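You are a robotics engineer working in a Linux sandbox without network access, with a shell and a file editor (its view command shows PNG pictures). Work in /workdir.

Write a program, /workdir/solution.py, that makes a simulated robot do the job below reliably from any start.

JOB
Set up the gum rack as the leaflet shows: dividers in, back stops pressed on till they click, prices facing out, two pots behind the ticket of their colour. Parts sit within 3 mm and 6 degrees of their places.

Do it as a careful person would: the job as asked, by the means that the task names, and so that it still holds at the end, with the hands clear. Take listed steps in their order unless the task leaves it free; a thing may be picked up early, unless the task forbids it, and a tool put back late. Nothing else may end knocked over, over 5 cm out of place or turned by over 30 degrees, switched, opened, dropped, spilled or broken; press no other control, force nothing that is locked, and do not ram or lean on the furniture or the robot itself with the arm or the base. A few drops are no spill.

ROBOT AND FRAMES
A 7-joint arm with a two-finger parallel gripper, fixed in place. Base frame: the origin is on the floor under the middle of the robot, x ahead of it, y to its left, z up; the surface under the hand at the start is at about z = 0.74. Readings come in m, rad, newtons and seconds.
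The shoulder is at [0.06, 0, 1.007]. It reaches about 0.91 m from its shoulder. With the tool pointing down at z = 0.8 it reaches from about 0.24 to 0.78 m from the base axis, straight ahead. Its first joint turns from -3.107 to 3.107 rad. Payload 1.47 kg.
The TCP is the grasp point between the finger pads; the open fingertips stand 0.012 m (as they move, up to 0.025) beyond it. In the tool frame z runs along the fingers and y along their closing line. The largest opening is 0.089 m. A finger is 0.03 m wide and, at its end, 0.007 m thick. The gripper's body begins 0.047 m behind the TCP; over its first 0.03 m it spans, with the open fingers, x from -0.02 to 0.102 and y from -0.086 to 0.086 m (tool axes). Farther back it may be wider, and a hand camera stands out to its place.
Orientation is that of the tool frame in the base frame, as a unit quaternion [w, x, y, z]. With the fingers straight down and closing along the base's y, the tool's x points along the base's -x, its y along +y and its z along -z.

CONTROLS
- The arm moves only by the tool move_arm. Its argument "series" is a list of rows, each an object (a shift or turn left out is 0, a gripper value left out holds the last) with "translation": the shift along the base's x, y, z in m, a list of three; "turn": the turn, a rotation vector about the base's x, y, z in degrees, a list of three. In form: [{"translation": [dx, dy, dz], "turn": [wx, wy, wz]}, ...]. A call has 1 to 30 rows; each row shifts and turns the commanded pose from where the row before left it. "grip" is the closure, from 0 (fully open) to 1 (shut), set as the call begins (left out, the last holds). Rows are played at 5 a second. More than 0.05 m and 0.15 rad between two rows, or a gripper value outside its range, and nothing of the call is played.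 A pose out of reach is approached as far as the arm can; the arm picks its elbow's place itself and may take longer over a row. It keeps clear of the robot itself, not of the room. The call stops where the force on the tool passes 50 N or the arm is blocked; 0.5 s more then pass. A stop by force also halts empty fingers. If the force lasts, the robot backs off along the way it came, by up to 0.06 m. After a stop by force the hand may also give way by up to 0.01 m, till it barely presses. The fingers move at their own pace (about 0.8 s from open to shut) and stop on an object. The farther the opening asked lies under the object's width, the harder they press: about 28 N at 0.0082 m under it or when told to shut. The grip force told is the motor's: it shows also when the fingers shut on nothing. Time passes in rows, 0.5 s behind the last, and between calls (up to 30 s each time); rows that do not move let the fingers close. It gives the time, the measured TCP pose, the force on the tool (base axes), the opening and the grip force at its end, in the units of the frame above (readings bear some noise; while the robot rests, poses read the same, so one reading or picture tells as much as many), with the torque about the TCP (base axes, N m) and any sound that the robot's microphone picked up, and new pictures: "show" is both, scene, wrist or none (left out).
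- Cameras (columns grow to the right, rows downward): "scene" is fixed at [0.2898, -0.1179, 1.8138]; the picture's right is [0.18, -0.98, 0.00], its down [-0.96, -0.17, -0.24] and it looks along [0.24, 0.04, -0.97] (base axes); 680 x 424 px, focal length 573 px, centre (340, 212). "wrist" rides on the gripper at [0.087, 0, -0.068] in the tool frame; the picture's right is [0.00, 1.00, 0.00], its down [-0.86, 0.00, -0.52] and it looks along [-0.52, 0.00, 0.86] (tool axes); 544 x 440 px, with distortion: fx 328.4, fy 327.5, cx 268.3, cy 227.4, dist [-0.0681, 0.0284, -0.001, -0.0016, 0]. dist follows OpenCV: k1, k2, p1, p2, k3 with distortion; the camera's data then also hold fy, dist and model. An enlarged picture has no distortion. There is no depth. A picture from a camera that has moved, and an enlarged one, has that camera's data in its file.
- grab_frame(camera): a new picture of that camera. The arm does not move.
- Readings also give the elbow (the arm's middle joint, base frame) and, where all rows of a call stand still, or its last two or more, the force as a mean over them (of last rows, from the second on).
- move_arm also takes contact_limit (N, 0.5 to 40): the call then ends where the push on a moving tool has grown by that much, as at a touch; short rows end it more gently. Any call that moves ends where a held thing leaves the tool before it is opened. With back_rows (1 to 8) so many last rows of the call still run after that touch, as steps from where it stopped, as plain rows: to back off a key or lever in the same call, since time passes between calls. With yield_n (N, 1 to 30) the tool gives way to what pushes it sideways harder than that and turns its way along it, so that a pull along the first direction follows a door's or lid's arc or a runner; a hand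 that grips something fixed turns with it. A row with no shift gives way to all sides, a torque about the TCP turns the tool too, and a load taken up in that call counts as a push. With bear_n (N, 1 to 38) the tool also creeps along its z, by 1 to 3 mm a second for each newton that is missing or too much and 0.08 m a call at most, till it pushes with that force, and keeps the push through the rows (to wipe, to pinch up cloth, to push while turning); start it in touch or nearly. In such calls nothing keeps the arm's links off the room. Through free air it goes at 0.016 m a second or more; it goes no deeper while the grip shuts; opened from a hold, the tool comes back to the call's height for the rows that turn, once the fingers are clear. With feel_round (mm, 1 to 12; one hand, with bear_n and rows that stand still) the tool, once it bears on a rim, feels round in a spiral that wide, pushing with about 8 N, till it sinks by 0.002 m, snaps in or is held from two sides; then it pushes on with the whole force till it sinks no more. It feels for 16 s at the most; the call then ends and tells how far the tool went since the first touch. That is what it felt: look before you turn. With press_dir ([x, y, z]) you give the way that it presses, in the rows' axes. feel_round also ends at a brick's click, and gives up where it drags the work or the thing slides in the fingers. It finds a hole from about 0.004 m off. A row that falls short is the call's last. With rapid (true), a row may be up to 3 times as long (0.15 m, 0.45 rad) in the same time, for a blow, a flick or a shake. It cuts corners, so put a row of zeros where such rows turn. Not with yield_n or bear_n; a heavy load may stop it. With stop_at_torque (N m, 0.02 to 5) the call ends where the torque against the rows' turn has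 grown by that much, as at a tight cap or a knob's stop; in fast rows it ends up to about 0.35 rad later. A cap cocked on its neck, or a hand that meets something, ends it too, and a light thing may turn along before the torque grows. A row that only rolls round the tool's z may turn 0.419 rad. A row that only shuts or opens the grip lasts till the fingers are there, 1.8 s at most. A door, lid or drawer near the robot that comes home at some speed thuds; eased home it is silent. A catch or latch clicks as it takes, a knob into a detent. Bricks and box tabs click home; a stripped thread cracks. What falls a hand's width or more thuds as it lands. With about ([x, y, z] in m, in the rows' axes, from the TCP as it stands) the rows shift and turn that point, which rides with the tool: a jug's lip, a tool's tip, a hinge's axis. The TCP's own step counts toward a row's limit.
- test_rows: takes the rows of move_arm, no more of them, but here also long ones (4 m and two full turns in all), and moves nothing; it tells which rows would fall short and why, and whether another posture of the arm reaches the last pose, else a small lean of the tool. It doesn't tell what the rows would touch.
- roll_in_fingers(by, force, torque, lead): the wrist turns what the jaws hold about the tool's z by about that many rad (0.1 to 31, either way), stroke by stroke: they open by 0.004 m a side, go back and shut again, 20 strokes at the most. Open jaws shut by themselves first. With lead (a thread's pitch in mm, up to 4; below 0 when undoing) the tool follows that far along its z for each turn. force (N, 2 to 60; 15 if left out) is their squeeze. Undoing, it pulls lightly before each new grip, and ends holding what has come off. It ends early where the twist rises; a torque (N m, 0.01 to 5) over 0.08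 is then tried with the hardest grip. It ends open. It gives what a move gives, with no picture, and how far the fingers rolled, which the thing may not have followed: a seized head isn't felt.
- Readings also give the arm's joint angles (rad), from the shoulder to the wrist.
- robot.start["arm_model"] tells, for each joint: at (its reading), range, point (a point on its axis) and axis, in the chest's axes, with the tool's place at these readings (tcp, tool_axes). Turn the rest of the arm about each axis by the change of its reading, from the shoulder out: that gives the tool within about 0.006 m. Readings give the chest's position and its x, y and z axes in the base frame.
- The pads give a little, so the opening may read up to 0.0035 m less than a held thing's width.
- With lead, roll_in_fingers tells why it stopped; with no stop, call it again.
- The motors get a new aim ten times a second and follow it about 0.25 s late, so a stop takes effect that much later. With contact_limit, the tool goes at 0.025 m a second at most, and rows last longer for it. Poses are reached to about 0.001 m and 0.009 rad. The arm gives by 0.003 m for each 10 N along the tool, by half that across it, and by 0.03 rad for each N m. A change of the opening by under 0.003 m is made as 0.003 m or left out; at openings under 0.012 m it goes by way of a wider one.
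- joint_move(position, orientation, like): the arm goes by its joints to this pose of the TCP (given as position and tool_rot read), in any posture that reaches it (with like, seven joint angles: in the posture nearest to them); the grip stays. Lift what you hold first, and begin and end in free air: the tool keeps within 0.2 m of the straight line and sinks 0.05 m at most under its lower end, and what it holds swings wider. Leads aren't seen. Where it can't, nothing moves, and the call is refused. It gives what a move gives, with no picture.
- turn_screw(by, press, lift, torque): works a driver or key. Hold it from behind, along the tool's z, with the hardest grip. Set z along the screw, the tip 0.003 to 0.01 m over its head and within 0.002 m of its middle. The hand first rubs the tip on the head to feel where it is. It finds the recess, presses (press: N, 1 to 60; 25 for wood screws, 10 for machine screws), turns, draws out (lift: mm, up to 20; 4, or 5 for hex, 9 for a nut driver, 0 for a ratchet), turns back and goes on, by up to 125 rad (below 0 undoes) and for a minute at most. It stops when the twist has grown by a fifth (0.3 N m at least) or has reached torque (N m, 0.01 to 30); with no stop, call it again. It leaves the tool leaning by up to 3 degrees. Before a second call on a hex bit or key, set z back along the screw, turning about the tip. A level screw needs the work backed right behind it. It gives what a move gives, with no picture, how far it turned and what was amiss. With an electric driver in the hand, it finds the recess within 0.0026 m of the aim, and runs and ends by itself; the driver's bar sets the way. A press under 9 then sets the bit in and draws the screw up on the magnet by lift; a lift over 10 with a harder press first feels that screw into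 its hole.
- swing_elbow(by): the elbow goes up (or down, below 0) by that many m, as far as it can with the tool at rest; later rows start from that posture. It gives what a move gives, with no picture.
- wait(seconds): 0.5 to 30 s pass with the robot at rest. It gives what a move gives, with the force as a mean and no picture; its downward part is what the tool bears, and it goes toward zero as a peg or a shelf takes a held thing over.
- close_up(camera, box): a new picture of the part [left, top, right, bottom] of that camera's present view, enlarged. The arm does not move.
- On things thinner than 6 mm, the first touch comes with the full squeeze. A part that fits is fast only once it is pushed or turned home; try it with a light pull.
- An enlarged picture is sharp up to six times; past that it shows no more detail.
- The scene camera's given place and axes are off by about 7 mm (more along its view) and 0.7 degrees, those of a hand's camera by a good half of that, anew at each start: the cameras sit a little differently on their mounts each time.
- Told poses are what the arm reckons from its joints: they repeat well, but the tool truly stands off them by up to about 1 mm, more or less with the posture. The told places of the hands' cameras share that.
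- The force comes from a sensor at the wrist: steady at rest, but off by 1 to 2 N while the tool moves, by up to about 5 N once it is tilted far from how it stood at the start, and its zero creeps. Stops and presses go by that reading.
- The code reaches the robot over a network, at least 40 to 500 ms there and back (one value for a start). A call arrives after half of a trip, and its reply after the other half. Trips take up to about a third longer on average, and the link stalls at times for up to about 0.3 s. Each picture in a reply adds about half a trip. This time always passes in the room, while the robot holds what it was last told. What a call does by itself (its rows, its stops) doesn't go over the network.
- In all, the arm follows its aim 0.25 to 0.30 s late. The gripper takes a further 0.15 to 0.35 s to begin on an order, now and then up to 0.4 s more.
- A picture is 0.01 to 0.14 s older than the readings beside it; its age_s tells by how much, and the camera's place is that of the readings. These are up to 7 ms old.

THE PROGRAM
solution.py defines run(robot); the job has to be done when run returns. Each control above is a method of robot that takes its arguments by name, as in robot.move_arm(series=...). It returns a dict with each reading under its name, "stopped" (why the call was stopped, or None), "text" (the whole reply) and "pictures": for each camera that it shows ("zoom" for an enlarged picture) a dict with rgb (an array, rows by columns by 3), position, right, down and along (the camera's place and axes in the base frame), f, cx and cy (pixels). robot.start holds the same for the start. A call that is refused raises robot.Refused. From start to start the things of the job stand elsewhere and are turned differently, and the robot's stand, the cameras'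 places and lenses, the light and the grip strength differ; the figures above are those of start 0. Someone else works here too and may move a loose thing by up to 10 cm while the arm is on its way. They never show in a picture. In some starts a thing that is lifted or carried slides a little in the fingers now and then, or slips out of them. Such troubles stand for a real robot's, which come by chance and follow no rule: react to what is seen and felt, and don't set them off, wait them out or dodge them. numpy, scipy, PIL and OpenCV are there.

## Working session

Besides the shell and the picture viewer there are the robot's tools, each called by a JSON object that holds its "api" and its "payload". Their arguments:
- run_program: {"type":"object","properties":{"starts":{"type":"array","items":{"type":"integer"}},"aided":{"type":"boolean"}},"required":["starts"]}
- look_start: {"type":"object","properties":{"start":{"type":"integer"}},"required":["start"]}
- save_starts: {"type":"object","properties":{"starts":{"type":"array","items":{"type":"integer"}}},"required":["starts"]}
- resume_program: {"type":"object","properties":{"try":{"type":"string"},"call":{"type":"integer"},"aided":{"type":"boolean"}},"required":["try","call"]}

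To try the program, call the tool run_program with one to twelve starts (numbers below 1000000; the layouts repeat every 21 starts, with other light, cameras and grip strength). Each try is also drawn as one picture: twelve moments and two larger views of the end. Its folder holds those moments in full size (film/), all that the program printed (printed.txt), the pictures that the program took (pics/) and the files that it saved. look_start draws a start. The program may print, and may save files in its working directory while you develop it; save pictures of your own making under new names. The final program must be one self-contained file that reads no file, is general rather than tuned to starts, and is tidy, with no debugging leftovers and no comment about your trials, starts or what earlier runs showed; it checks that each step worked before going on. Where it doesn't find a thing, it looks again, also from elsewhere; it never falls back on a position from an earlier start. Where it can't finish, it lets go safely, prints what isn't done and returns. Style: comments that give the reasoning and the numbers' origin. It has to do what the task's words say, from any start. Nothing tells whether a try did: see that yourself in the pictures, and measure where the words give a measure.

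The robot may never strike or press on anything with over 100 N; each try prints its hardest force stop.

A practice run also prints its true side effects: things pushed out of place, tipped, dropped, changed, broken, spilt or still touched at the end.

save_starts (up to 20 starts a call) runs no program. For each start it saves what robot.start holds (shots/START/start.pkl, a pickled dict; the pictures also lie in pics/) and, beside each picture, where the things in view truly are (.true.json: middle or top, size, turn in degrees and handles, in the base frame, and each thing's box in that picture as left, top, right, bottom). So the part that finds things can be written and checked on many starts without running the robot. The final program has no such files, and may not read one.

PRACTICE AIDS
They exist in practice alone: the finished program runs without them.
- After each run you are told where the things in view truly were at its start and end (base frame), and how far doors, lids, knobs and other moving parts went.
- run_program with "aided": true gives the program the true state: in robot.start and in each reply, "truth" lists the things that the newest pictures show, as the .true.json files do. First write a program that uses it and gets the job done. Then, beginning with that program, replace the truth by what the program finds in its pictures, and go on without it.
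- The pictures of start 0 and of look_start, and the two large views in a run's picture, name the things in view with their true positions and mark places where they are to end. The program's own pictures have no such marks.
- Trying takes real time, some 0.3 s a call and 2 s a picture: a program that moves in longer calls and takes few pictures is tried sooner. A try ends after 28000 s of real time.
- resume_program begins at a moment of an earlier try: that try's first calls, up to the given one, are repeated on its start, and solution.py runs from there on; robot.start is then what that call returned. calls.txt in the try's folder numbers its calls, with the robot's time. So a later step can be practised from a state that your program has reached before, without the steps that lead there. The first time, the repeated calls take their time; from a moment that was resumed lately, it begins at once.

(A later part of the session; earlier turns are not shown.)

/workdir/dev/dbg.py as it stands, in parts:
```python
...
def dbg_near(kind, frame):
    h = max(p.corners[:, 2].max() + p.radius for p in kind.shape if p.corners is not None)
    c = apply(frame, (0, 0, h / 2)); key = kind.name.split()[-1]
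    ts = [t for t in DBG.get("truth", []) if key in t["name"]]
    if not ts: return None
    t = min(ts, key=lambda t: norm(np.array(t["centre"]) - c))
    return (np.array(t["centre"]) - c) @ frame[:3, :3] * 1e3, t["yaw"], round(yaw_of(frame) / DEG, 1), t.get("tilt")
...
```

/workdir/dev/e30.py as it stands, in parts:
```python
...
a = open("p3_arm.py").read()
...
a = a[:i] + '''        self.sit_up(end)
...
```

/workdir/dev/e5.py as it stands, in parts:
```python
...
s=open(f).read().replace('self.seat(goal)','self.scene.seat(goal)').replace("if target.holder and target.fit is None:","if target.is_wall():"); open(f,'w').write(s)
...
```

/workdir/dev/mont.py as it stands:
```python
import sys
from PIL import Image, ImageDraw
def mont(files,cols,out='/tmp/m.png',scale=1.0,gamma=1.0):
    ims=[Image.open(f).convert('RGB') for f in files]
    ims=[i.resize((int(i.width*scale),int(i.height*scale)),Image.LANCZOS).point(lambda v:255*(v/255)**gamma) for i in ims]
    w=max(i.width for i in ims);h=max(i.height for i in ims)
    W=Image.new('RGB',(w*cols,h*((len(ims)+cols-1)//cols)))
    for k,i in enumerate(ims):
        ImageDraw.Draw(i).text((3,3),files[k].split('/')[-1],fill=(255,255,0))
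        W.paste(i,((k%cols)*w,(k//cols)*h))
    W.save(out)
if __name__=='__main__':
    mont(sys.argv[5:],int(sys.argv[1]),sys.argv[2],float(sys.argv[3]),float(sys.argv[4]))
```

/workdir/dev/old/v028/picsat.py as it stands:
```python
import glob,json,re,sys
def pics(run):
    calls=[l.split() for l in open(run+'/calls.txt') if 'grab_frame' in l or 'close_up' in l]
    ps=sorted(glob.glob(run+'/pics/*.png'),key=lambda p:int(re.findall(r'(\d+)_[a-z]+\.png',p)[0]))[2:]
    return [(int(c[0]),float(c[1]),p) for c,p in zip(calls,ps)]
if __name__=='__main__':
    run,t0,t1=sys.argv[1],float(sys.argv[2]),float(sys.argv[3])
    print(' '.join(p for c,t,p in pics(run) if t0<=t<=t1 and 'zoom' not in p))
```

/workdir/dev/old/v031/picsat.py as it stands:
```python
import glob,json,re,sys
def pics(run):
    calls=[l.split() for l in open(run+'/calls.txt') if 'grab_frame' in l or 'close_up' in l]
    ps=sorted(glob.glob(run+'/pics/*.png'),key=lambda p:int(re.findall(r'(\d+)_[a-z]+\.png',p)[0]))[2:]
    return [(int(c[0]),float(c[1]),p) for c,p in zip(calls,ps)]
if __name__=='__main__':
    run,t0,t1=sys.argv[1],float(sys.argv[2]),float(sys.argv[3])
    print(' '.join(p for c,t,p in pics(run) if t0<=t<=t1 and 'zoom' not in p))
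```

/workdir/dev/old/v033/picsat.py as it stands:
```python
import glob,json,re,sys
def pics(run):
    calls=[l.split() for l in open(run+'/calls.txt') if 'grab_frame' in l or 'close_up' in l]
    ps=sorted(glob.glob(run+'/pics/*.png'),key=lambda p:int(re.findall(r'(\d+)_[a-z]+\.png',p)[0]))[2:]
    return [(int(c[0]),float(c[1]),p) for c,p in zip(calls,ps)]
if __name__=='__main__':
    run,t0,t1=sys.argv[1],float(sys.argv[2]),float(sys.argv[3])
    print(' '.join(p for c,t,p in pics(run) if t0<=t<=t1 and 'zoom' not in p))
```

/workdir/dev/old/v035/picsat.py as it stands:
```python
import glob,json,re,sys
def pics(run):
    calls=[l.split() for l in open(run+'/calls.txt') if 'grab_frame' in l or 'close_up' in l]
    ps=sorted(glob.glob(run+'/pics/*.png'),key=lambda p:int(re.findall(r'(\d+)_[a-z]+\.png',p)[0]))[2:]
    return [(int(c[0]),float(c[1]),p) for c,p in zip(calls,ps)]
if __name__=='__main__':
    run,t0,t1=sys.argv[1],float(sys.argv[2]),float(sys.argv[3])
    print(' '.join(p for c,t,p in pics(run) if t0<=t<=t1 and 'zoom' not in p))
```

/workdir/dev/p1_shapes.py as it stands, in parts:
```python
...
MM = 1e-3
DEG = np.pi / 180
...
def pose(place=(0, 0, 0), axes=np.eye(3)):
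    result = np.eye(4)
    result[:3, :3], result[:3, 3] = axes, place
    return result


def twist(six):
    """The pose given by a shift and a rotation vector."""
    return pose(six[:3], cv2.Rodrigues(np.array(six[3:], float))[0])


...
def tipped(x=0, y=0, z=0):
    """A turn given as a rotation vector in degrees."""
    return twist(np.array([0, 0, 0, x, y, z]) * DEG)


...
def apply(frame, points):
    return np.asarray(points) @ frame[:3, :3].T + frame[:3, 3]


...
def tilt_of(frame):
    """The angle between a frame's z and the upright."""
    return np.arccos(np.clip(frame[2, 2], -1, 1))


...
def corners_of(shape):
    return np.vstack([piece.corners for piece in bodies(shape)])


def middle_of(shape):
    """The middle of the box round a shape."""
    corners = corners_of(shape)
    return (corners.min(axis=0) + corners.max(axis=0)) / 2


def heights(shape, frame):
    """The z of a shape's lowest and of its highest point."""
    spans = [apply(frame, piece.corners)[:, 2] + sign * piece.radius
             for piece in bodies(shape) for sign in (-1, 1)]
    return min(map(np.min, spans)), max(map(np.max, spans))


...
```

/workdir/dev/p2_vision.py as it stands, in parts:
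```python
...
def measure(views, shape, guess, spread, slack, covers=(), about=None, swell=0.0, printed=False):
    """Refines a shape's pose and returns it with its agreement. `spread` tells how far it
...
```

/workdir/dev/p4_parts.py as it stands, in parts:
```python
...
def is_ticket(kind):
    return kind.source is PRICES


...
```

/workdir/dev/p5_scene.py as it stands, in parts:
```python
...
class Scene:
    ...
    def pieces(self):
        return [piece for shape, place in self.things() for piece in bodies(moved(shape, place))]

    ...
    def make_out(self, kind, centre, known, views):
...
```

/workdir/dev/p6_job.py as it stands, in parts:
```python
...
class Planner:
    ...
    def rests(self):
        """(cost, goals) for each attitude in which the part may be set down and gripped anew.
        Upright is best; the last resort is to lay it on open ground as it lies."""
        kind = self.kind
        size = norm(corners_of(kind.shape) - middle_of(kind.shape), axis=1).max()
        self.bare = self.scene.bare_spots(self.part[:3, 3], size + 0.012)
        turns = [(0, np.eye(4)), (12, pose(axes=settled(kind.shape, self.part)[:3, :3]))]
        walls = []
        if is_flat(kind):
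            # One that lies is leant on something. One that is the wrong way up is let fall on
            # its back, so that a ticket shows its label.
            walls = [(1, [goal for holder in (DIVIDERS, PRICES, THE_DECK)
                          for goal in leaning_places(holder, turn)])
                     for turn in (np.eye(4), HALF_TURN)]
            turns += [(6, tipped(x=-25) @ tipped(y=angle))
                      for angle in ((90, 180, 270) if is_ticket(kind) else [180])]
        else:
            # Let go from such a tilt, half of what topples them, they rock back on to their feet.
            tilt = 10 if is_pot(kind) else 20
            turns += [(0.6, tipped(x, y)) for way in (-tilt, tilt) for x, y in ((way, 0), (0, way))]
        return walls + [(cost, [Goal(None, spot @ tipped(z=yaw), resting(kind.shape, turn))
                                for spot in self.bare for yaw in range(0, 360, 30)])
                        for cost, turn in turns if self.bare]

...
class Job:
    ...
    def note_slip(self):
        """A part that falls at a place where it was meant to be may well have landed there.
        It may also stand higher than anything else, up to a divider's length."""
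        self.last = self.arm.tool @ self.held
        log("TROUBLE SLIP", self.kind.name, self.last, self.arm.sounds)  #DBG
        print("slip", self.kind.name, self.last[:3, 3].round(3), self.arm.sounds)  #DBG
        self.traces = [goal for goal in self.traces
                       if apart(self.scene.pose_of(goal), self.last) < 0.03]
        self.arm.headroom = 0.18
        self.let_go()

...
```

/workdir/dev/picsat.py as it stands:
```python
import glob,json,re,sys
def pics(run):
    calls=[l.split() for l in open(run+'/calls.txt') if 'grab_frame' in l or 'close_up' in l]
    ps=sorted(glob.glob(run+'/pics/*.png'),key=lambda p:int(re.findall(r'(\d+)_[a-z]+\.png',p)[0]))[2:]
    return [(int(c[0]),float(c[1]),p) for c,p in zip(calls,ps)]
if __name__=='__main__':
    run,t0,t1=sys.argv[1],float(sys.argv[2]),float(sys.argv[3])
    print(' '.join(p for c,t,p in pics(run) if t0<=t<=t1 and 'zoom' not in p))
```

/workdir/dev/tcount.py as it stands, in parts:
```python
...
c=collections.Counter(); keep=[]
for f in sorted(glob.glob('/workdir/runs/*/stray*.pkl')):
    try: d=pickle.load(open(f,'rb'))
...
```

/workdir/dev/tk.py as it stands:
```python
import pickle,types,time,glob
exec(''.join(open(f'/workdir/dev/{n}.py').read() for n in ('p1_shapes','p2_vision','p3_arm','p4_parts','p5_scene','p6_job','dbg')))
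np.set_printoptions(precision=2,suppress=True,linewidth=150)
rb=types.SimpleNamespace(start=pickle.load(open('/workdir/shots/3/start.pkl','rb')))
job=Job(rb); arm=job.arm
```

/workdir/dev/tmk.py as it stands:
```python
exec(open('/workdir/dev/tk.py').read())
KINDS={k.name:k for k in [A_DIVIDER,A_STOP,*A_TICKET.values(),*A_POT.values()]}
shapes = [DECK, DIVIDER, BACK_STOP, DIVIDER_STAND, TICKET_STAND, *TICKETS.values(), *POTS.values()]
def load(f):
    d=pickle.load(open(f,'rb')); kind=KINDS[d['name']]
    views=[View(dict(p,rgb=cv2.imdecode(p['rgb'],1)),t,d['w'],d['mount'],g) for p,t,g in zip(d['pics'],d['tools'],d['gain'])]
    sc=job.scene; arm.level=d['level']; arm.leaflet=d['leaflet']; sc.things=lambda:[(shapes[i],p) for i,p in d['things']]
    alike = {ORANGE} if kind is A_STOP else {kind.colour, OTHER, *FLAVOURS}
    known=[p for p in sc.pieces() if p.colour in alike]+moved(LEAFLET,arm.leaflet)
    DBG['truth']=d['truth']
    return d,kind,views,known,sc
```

```bash
cd /workdir/dev; cat > tbase.py <<'EOF'
exec(open('/workdir/dev/tmk.py').read())
import sys
part_no=int(sys.argv[1]); out=[]; log=lambda *a:out.append(a); res={}
fs=sorted(glob.glob('/workdir/runs/*/stray*.pkl'))[::-1][part_no::2]
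for f in fs:
    try:
        d=pickle.load(open(f,'rb'))
        if not d['truth'] or len(d['pics'])<2: continue
        d,kind,views,known,sc=load(f)
    except Exception as e:
        print(f,repr(e)); continue
    out.clear(); t=time.process_time()
    part=sc.make_out(kind,d['centre'],known,views)
    res[f]=dict(name=kind.name,part=part,fits=[a[1:4] for a in out if a[0]=='  attitude'],settled=[a[1:4] for a in out if a[0]=='  settled'],near=None if part is None else dbg_near(kind,part),time=time.process_time()-t)
    pickle.dump(res,open(f'/tmp/base{part_no}.pkl','wb'))
print('done',len(res))
EOF
export OMP_NUM_THREADS=1 OPENBLAS_NUM_THREADS=1; (python3 tbase.py 0 > /tmp/b0.txt 2>&1 &) ; (python3 tbase.py 1 > /tmp/b1.txt 2>&1 &); sleep 560; tail -3 /tmp/b0.txt /tmp/b1.txt; python3 -c "
import pickle
print([len(pickle.load(open(f'/tmp/base{i}.pkl','rb'))) for i in (0,1)])"
```

```text
[117, 129]tail: option used in invalid context -- 3
```

```bash
cd /workdir; P="python3 dev/picsat.py"; python3 dev/mont.py 7 dev/m.png 0.41 0.8 $($P runs/040_start267 235 420) $($P runs/040_start268 954 1075); python3 dev/mont.py 7 dev/m2.png 0.41 0.8 $($P runs/040_start272 656 840) $($P runs/040_start270 355 440)
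```

```text
(no output)
```

View /workdir/dev/m.png

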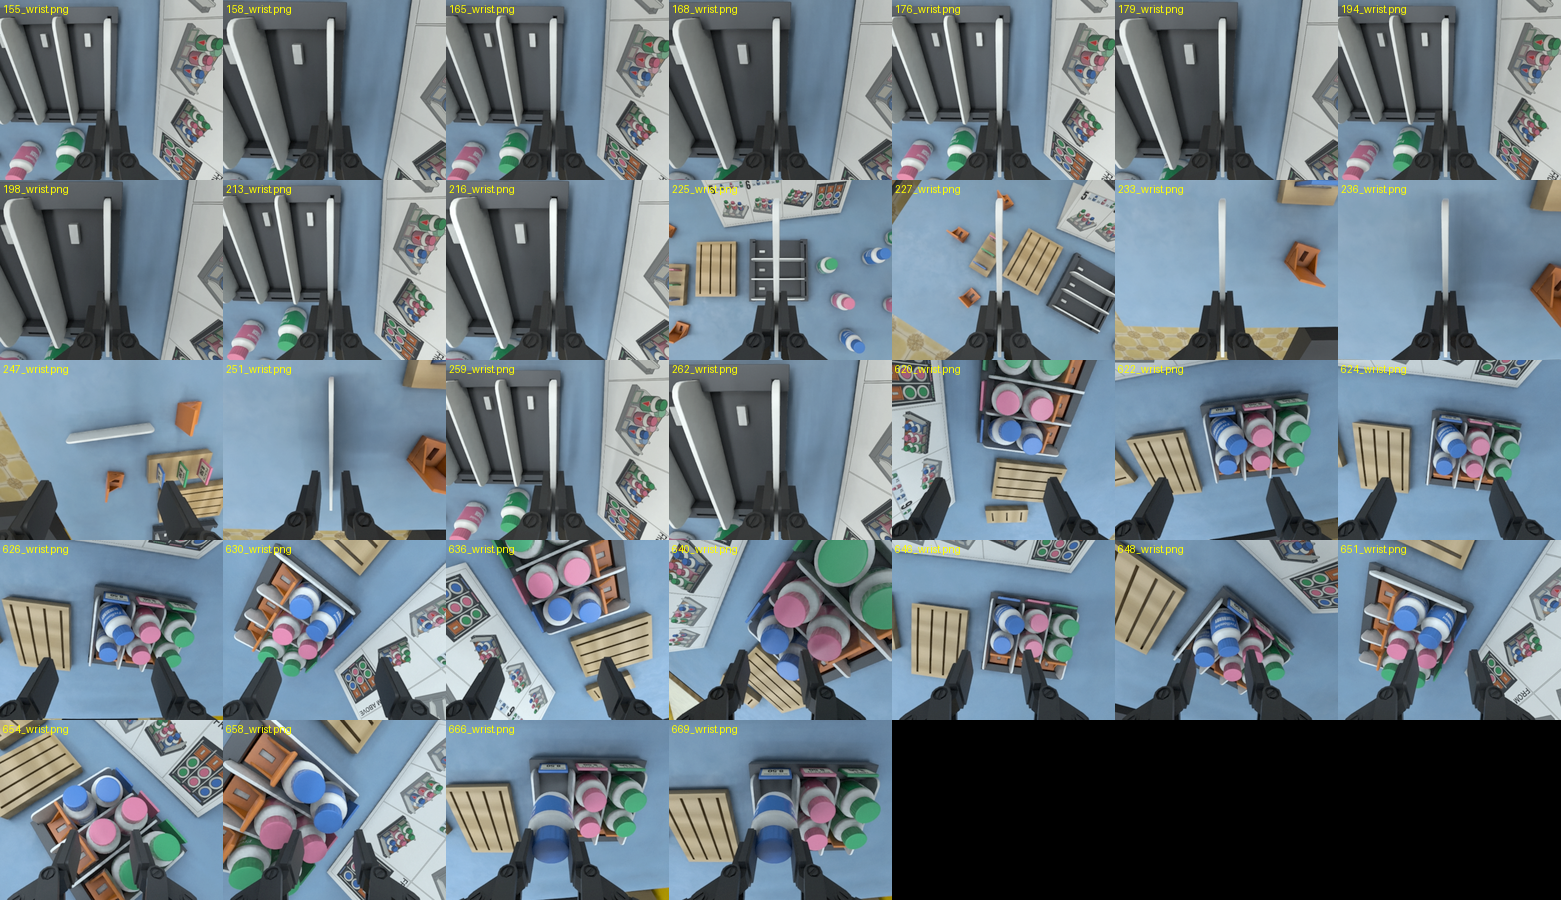

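View /workdir/dev/m2.png

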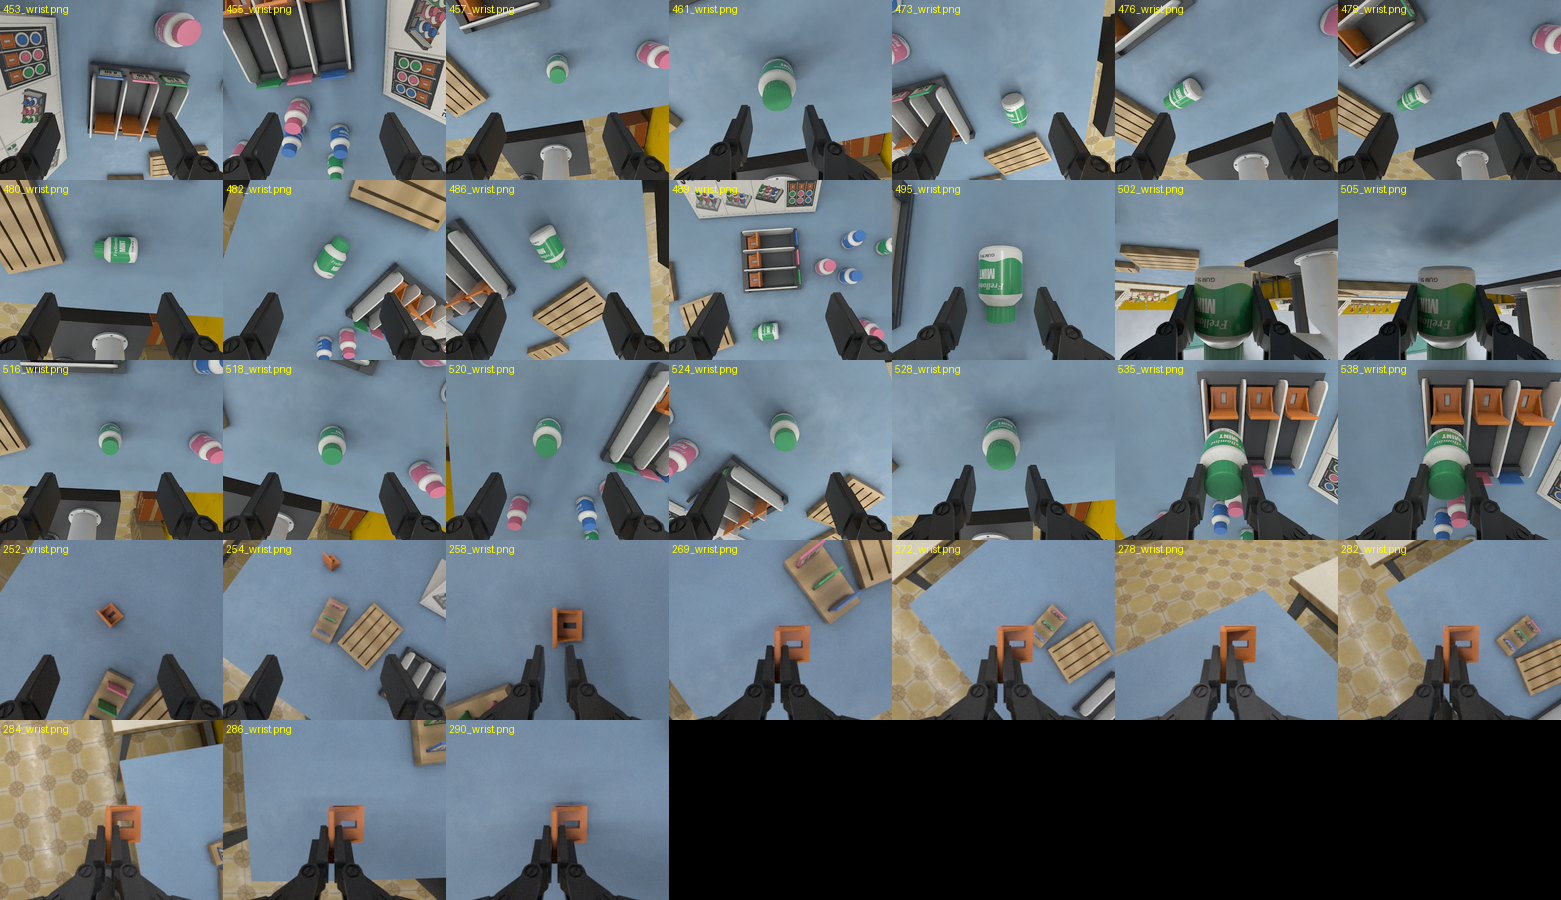

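```bash
sleep 500; cat /tmp/b0.txt /tmp/b1.txt | tail -n 5; python3 -c "
import pickle
print([len(pickle.load(open(f'/tmp/base{i}.pkl','rb'))) for i in (0,1)])"
```

```text
[206, 212]
```

```bash
sleep 560; cat /tmp/b0.txt /tmp/b1.txt | tail -n 5; cat > /tmp/an.py <<'EOF'
import pickle,numpy as np,collections
r={}
for i in (0,1): r.update(pickle.load(open(f'/tmp/base{i}.pkl','rb')))
print(len(r))
tab=collections.defaultdict(lambda:[0,0,0])
for f,v in r.items():
    a=max(v['fits'],key=lambda x:x[2]+0.5*x[1])[2] if v['fits'] else 0
    k=v['name'].split()[-1]; b=min(int(a*10),9)
    e=None if v['near'] is None else np.linalg.norm(v['near'][0])
    tab[k,b][2 if e is None else int(e>3.5)]+=1
for k in sorted(tab): print(k,'ok/wrong/none',tab[k])
EOF
python3 /tmp/an.py
```

```text
561
('divider', 1) ok/wrong/none [0, 0, 1]
('divider', 3) ok/wrong/none [0, 0, 2]
('divider', 5) ok/wrong/none [0, 2, 3]
('divider', 6) ok/wrong/none [3, 3, 0]
('divider', 7) ok/wrong/none [8, 3, 0]
('divider', 8) ok/wrong/none [64, 1, 0]
('divider', 9) ok/wrong/none [82, 5, 0]
('pot', 7) ok/wrong/none [1, 0, 0]
('pot', 8) ok/wrong/none [17, 0, 0]
('pot', 9) ok/wrong/none [12, 0, 0]
('stop', 7) ok/wrong/none [1, 0, 0]
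('stop', 8) ok/wrong/none [9, 10, 0]
('stop', 9) ok/wrong/none [11, 57, 0]
('ticket', 7) ok/wrong/none [4, 2, 0]
('ticket', 8) ok/wrong/none [72, 1, 0]
('ticket', 9) ok/wrong/none [185, 2, 0]
```

```bash
sleep 120; cat /tmp/b0.txt /tmp/b1.txt | tail -n 5; cat > /tmp/an2.py <<'EOF'
import pickle,numpy as np
r={}
for i in (0,1): r.update(pickle.load(open(f'/tmp/base{i}.pkl','rb')))
print(len(r))
np.set_printoptions(precision=0,suppress=True)
for f,v in sorted(r.items()):
    a=max(v['fits'],key=lambda x:x[2]+0.5*x[1])[2] if v['fits'] else 0
    e=None if v['near'] is None else np.linalg.norm(v['near'][0])
    if 'stop' in v['name'] and a>0.8: continue
    if a<0.8 or e is None or e>3.5:
        print(f[14:-4],v['name'],round(a,2),len(v['fits']),None if v['near'] is None else (v['near'][0],v['near'][3]), round(v['time']))
EOF
python3 /tmp/an2.py
```

```text
607
016_start66/stray006 divider 0.7 50 (array([-3.,  7., 13.]), 0) 14
017_start63/stray004 divider 0.77 50 (array([-0.,  1.,  0.]), 21) 14
017_start63/stray010 divider 0.74 50 (array([-1.,  1.,  1.]), 21) 14
017_start64/stray002 divider 0.77 50 (array([ 0., -1.,  0.]), 29) 13
017_start64/stray006 divider 0.73 50 (array([ 1.,  1., -1.]), 8) 14
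017_start64/stray008 divider 0.91 45 (array([ 0., -0.,  5.]), 8) 13
017_start64/stray010 divider 0.67 50 (array([-10., -20.,  -6.]), 8) 14
017_start64/stray011 divider 0.55 50 None 14
017_start64/stray012 divider 0.76 50 (array([-10.,  -9.,  -2.]), 8) 12
017_start64/stray014 divider 0.79 50 (array([ 1., -0.,  5.]), 6) 12
017_start64/stray015 divider 0.31 50 None 14
017_start64/stray016 divider 0.17 50 None 13
017_start64/stray017 divider 0.7 50 (array([10., -6.,  0.]), 0) 13
017_start64/stray020 divider 0.56 50 (array([-9., -5., 11.]), 0) 14
017_start64/stray035 divider 0.4 50 None 13
017_start64/stray036 divider 0.51 50 None 14
017_start64/stray037 divider 0.75 50 (array([1., 5., 3.]), 11) 14
017_start64/stray038 divider 0.77 50 (array([ 1., -3., -0.]), 11) 15
017_start64/stray039 divider 0.62 50 (array([-1.,  0.,  2.]), 45) 15
017_start64/stray040 divider 0.66 50 (array([ 0.,  1., -0.]), 0) 16
017_start67/stray018 divider 0.78 50 (array([ 0.,  1., -0.]), 90) 16
019_start87/stray001 mint pot 0.76 50 (array([-1.,  1., -0.]), 91) 24
020_start90/stray019 peach ticket 0.75 50 (array([-0., -1.,  1.]), 53) 10
022_start66/stray006 divider 0.76 26 (array([-0.,  0., -1.]), 90) 9
022_start93/stray021 divider 0.79 15 (array([-0.,  0., -0.]), 90) 6
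022_start94/stray002 divider 0.92 13 (array([  0.,  17., -13.]), 59) 5
022_start94/stray005 divider 0.92 13 (array([  4., -17.,  12.]), 58) 5
022_start94/stray006 divider 0.94 12 (array([  5., -17.,  13.]), 59) 5
022_start94/stray009 divider 0.87 22 (array([  0., -14.,  -9.]), 61) 8
022_start94/stray012 divider 0.78 10 (array([-0., -0.,  1.]), 90) 5
022_start94/stray017 divider 0.92 11 (array([-0.,  8.,  3.]), 90) 5
022_start94/stray019 divider 0.79 10 (array([ 0.,  1., -1.]), 90) 4
024_start129/stray003 back stop 0.77 50 (array([-0., -1.,  0.]), 0) 28
024_start129/stray005 mint ticket 0.79 50 (array([-2.,  3., -2.]), 5) 10
027_start138/stray016 blueberry ticket 0.79 17 (array([-0., -1.,  0.]), 15) 4
029_start19/stray002 blueberry ticket 0.8 50 (array([  7., -14.,   1.]), 90) 11
029_start19/stray005 blueberry ticket 0.91 10 (array([-0., -4., -1.]), 90) 3
029_start19/stray009 blueberry ticket 0.76 50 (array([  3., -17.,  -3.]), 90) 10
029_start19/stray010 blueberry ticket 0.73 50 (array([0., 1., 0.]), 90) 10
029_start19/stray011 blueberry ticket 0.84 50 (array([  7., -18.,  -3.]), 90) 10
029_start19/stray014 blueberry ticket 0.91 12 (array([-1., -5., -1.]), 90) 3
041_start271/stray001 divider 0.58 50 (array([-4., -1.,  6.]), 9) 13
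041_start271/stray002 divider 0.69 50 (array([-11.,   3.,  13.]), 9) 14
041_start271/stray003 divider 0.52 50 None 14
041_start271/stray004 divider 0.66 50 (array([ 1., -2., -0.]), 8) 14
```

```bash
cd /workdir/dev; pkill -f tbase.py; cat > tjos.py <<'EOF'
exec(open('/workdir/dev/tmk.py').read())
import sys
r={}
for i in (0,1): r.update(pickle.load(open(f'/tmp/base{i}.pkl','rb')))
todo=[]
for f,v in sorted(r.items()):
    a=max(v['fits'],key=lambda x:x[2]+0.5*x[1])[2] if v['fits'] else 0
    if a<0.8: todo.append(f)
log=lambda *a:None
for f in todo[int(sys.argv[1])::2]:
    v=r[f]; d,kind,views,known,sc=load(f); t0=time.process_time()
    level, middle, covers = arm.level, middle_of(kind.shape), sc.pieces()
    def fitted(guess):
        for slack in (6*MM,2*MM):
            guess,a=measure(views, kind.shape, guess, (5*MM,)*3+(0.1,)*3, slack, covers, pose(apply(guess, middle)), printed=is_ticket(kind))
        return a*(heights(kind.shape,guess)[0]>level-3*MM),guess
    fits=sorted([(a+0.5*s,a,p) for p,s,a in v['fits'] if heights(kind.shape,p)[0]>level-3*MM],key=lambda x:-x[0])
    size=np.ptp(corners_of(kind.shape),axis=0)
    arms=np.array([max(size[1],size[2]),max(size[0],size[2]),max(size[0],size[1])])/2
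    steps=[twist(s*e) for e in np.diag(np.r_[[7*MM]*3,7*MM/arms]) for s in (-1,1)]+[tipped(x=180),tipped(y=180)]
    res=[]
    for _,a,p in fits[:3]:
        for _ in range(3):
            b,q=max((fitted(p@pose(middle)@s@pose(-middle)) for s in steps),key=lambda x:x[0])
            if b<a+0.02: break
            a,p=b,q
            if a>0.85: break
        res.append((a,p))
        if a>0.85: break
    a,p=max(res,key=lambda x:x[0]); n=dbg_near(kind,p)
    print(f[14:-4],kind.name,f'{fits[0][1]:.2f}',None if v['near'] is None else v['near'][0].round(),'->',[round(float(x[0]),2) for x in res],n and n[0].round(),n and n[3],round(tilt_of(p)/DEG),round(time.process_time()-t0),flush=True)
EOF
export OMP_NUM_THREADS=1 OPENBLAS_NUM_THREADS=1; python3 tjos.py 0 > /tmp/j0.txt 2>&1 & python3 tjos.py 1 > /tmp/j1.txt 2>&1; wait; cat /tmp/j0.txt /tmp/j1.txt | sort
```

```text
016_start66/stray006 divider 0.70 [-3.  7. 13.] -> [0.7, 0.65, 0.67] [-3.  7. 13.] 0 131 13
017_start63/stray004 divider 0.77 [-0.  1.  0.] -> [0.77, 0.76, 0.77] [-0.  1.  0.] 21 20 10
017_start63/stray010 divider 0.74 [-1.  1.  1.] -> [0.74, 0.74, 0.74] [-1.  1.  1.] 21 20 13
017_start64/stray002 divider 0.77 [ 0. -1.  0.] -> [0.77, 0.77, 0.77] [ 0. -1.  0.] 29 29 16
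017_start64/stray006 divider 0.73 [ 1.  1. -1.] -> [0.8, 0.8, 0.8] [ 1. -1.  0.] 8 7 16
017_start64/stray010 divider 0.67 [-10. -20.  -6.] -> [0.76, 0.89] [ 0. -0.  1.] 8 7 7
017_start64/stray011 divider 0.49 None -> [0.71, 0.83, 0.57] [ 1.  0. -1.] 8 173 23
017_start64/stray012 divider 0.76 [-10.  -9.  -2.] -> [0.76, 0.69, 0.73] [-10.  -9.  -2.] 8 81 14
017_start64/stray014 divider 0.79 [ 1. -0.  5.] -> [0.79, 0.79, 0.79] [ 1. -1.  1.] 6 5 10
017_start64/stray015 divider 0.31 None -> [0.31, 0.28, 0.33] [-62. -12. 101.] 5 93 17
017_start64/stray016 divider 0.17 None -> [0.29, 0.16, 0.29] [ 46. 249. -27.] 5 89 10
017_start64/stray017 divider 0.70 [10. -6.  0.] -> [0.87] [ 1. -2.  0.] 0 5 4
017_start64/stray020 divider 0.56 [-9. -5. 11.] -> [0.56, 0.68, 0.55] [-1.  6. 15.] 0 61 14
017_start64/stray035 divider 0.40 None -> [0.68, 0.53, 0.51] [ 5. -3.  1.] 11 164 21
017_start64/stray036 divider 0.51 None -> [0.65, 0.75, 0.69] [ 2.  1. 19.] 0 64 14
017_start64/stray037 divider 0.75 [1. 5. 3.] -> [0.75, 0.75, 0.75] [1. 5. 3.] 11 164 12
017_start64/stray038 divider 0.77 [ 1. -3. -0.] -> [0.8, 0.78, 0.78] [ 1. -3. -0.] 11 17 24
017_start64/stray039 divider 0.62 [-1.  0.  2.] -> [0.83, 0.83, 0.63] [-1. -1.  1.] 45 44 22
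017_start64/stray040 divider 0.66 [ 0.  1. -0.] -> [0.91] [0. 0. 1.] 0 1 6
017_start67/stray018 divider 0.78 [ 0.  1. -0.] -> [0.78, 0.78, 0.78] [ 0.  1. -0.] 90 91 10
019_start87/stray001 mint pot 0.76 [-1.  1. -0.] -> [0.76, 0.77, 0.76] [-2.  1. -0.] 91 90 17
020_start90/stray019 peach ticket 0.75 [-0. -1.  1.] -> [0.75, 0.75, 0.75] [0. 1. 1.] 53 52 8
022_start66/stray006 divider 0.76 [-0.  0. -1.] -> [0.76, 0.76, 0.76] [-0.  1. -1.] 90 90 9
022_start93/stray021 divider 0.79 [-0.  0. -0.] -> [0.79, 0.79, 0.79] [0. 0. 0.] 90 85 9
022_start94/stray012 divider 0.78 [-0. -0.  1.] -> [0.78, 0.8, 0.85] [ 0. -5.  2.] 90 65 11
022_start94/stray019 divider 0.79 [ 0.  1. -1.] -> [0.98] [ 0.  1. -1.] 90 90 4
024_start129/stray003 back stop 0.77 [-0. -1.  0.] -> [0.77, 0.77, 0.76] [ 0. -1. -0.] 0 1 18
024_start129/stray005 mint ticket 0.79 [-2.  3. -2.] -> [0.79, 0.89] [-1.  1.  1.] 5 175 4
027_start138/stray016 blueberry ticket 0.80 [-0. -1.  0.] -> [0.8, 0.83, 0.8] [-0.  1. -0.] 15 165 10
029_start19/stray002 blueberry ticket 0.64 [  7. -14.   1.] -> [0.64, 0.7, 0.62] [-11. -19.  -2.] 90 84 13
029_start19/stray009 blueberry ticket 0.65 [  3. -17.  -3.] -> [0.67, 0.62, 0.68] [-10.  18.  -0.] 90 92 13
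029_start19/stray010 blueberry ticket 0.75 [0. 1. 0.] -> [0.9] [-0.  1. -0.] 90 91 2
041_start271/stray001 divider 0.58 [-4. -1.  6.] -> [0.97] [0. 1. 1.] 9 9 5
041_start271/stray002 divider 0.69 [-11.   3.  13.] -> [0.69, 0.73, 0.7] [-1. 17.  7.] 9 44 9
041_start271/stray003 divider 0.52 None -> [0.65, 0.53, 0.7] [  1.   1. -17.] 8 59 18
041_start271/stray004 divider 0.66 [ 1. -2. -0.] -> [0.79, 0.63, 0.36] [ 1. -2.  0.] 8 2 15
```

```bash
cd /workdir; for f in runs/*/log.txt; do grep -B3 "TROUBLE SLIP" $f | grep -v "^      t" | awk -v f=$(echo $f | cut -d/ -f2) '/FORCED DROP/ {forced=1} /TROUBLE SLIP/ { if (!forced) print f, $0; forced=0}'; done | sed 's/TROUBLE SLIP//' | cut -c1-100 > /tmp/slips.txt; for f in runs/*/log.txt; do awk -v f=$(echo $f | cut -d/ -f2) '/FORCED DROP/ {forced=1} /^take/ {forced=0; t=$0} /TROUBLE SLIP/ { if (!forced) {sub(/grip.*/,"",t); sub(/\|.*/,"",t); s=$0; sub(/\|.*/,"",s); sub(/.*</,"",s); print f, t, "->", s}}' $f; done | cut -c1-110; sed -n 82,96p dev/dbg.py
```

```text
011_start21 take back stop <530.9 404.1 739.6 -> 537.7 354.8 845.6
011_start23 take back stop <674.3 -15.1 739.0 -> 627.1 -56.2 843.8
011_start23 take back stop <741.4 -85.2 739.9 -> 677.2 -48.0 768.3
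011_start23 take back stop <695.2 -53.1 739.6 -> 687.7 -57.0 844.5
011_start25 take divider <587.0 134.6 749.6 -> 529.6 -95.5 773.9
011_start26 take back stop <547.0 384.7 738.8 -> 547.1 336.2 843.5
011_start29 take back stop <588.7 422.2 740.1 -> 579.1 412.3 852.4
012_start22 take blueberry ticket <518.2 292.8 750.0 -> 507.6 36.8 845.0
013_start42 take blueberry pot <520.8 -329.1 739.3 -> 519.9 -327.6 844.4
013_start43 take mint pot <639.9 -215.2 739.4 -> 639.8 -214.7 759.8
013_start43 take peach pot <622.2 -296.2 739.8 -> 619.1 -292.5 845.4
013_start46 take back stop <689.4 330.6 739.6 -> 432.8 -267.4 820.8
013_start46 take back stop <649.1 405.5 739.5 -> 637.8 358.8 844.8
013_start46 take back stop <628.5 -50.4 740.2 -> 546.2 -46.5 845.4
013_start46 take back stop <535.9 -203.0 740.2 -> 641.2 -56.7 845.6
013_start48 take peach pot <490.9 -425.1 740.1 -> 490.7 -424.0 845.7
014_start43 take mint pot <718.9 -379.7 738.5 -> 720.2 -379.8 760.1
014_start46 take peach ticket <576.0 281.0 749.1 -> 593.9 141.5 844.1
014_start52 take blueberry ticket <579.6 305.8 750.1 -> 412.6 28.4 843.4
015_start63 take mint ticket <455.3 109.2 739.8 -> 602.4 181.8 884.8
015_start64 take divider <508.8 62.3 747.8 -> 372.3 384.8 987.6
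015_start64 take divider <430.6 337.8 742.0 -> 431.1 337.5 759.5
015_start64 take divider <430.1 338.5 740.7 -> 556.0 -152.1 1090.1
015_start64 take divider <559.9 -138.2 751.5 -> 406.7 340.7 988.9
015_start65 take back stop <741.1 -85.8 739.3 -> 667.2 -128.2 844.9
015_start65 take peach ticket <613.2 -202.2 754.5 -> 523.9 -312.7 867.8
015_start67 take divider <423.6 169.1 742.6 -> 608.6 21.2 1089.8
016_start66 take divider <603.7 246.8 755.3 -> 212.9 485.6 1055.6
016_start66 take divider <224.8 506.7 742.0 -> 397.8 271.9 847.0
017_start63 take divider <294.8 -431.2 741.5 -> 612.8 63.1 779.0
017_start63 take divider <589.9 74.8 741.5 -> 643.2 62.7 749.5
018_start73 take back stop <299.0 316.0 739.6 -> 315.7 289.0 844.5
019_start84 take mint pot <625.2 -169.5 739.3 -> 578.4 -149.0 844.4
020_start90 take peach ticket <417.0 107.2 742.3 -> 664.3 67.4 845.7
020_start90 take peach ticket <445.1 48.8 742.3 -> 514.2 58.1 846.6
020_start90 take peach ticket <488.6 22.6 742.3 -> 643.7 65.1 845.8
021_start92 take mint ticket <549.7 251.8 748.9 -> 534.5 -68.4 847.2
021_start92 take peach ticket <525.7 -183.7 741.4 -> 591.3 -197.2 882.4
022_start67 take divider <512.1 335.9 739.9 -> 513.6 288.4 845.2
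022_start67 take divider <316.7 65.3 742.6 -> 357.8 90.8 847.5
024_start129 take back stop <515.5 410.0 739.5 -> 510.0 364.4 843.9
026_start12 take divider <673.2 138.4 749.9 -> 670.5 -108.0 844.4
027_start138 take peach ticket <560.3 113.1 741.3 -> 551.2 144.6 845.9
030_start216 take blueberry pot <480.4 -331.5 738.7 -> 485.1 -311.6 844.5
030_start216 take peach pot <669.2 -267.4 739.2 -> 662.4 -223.2 843.5
031_start145 take divider <360.0 -432.9 740.0 -> 373.6 -389.5 844.6
031_start150 take mint ticket <597.8 16.1 752.8 -> 595.7 14.6 760.8
031_start159 take mint ticket <503.2 338.6 748.6 -> 688.7 48.3 844.6
031_start159 take mint ticket <655.2 110.1 760.1 -> 643.5 161.8 852.0
033_start240 take divider <458.7 254.5 749.5 -> 472.5 236.5 845.9
033_start240 take back stop <510.6 415.6 739.7 -> 517.8 403.7 845.5
034_start245 take mint pot <694.3 -429.9 738.8 -> 677.2 -397.6 844.4
034_start245 take mint pot <501.6 -428.7 739.3 -> 497.6 -151.3 844.4
034_start248 take divider <639.9 203.8 750.4 -> 447.2 123.6 844.1
034_start248 take back stop <652.0 531.6 740.4 -> 606.3 503.0 845.1
034_start249 take mint ticket <541.0 343.8 748.6 -> 545.2 320.8 844.2
    """Forced drops for testing: DROPS maps the number of a take to how it is dropped."""
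    DBG["takes"] = DBG.get("takes", 0) + 1
    key = job.kind.name.split()[-1]
    done = DBG.setdefault("dropped", {}).setdefault(key, [])
    if key not in DROPS or job.goal in done or len(done) >= DROPMAX or job.last is None: return
    DBG["count" + key] = DBG.get("count" + key, 0) + 1
    rng = np.random.default_rng(int(abs(job.arm.tool[0, 3]) * 1e5) + DROPSEED + DBG["takes"])
    if DROPMAX == 1 and rng.random() > 0.5 and DBG["count" + key] < 3: return
    done.append(job.goal)
    arm = job.arm
    a, b = arm.aloft(arm.tool), arm.aloft(job.over(goal, 0))
    t = rng.uniform(*np.sqrt(DROPS[key])) ** 2
    mid = a.copy(); mid[:3, 3] = a[:3, 3] * (1 - t) + b[:3, 3] * t
    mid = arm.within_reach(mid)
    if DROPTILT: mid = pose(mid[:3, 3]) @ tipped(*rng.uniform(-DROPTILT, DROPTILT, 2)) @ pose(axes=mid[:3, :3])
```

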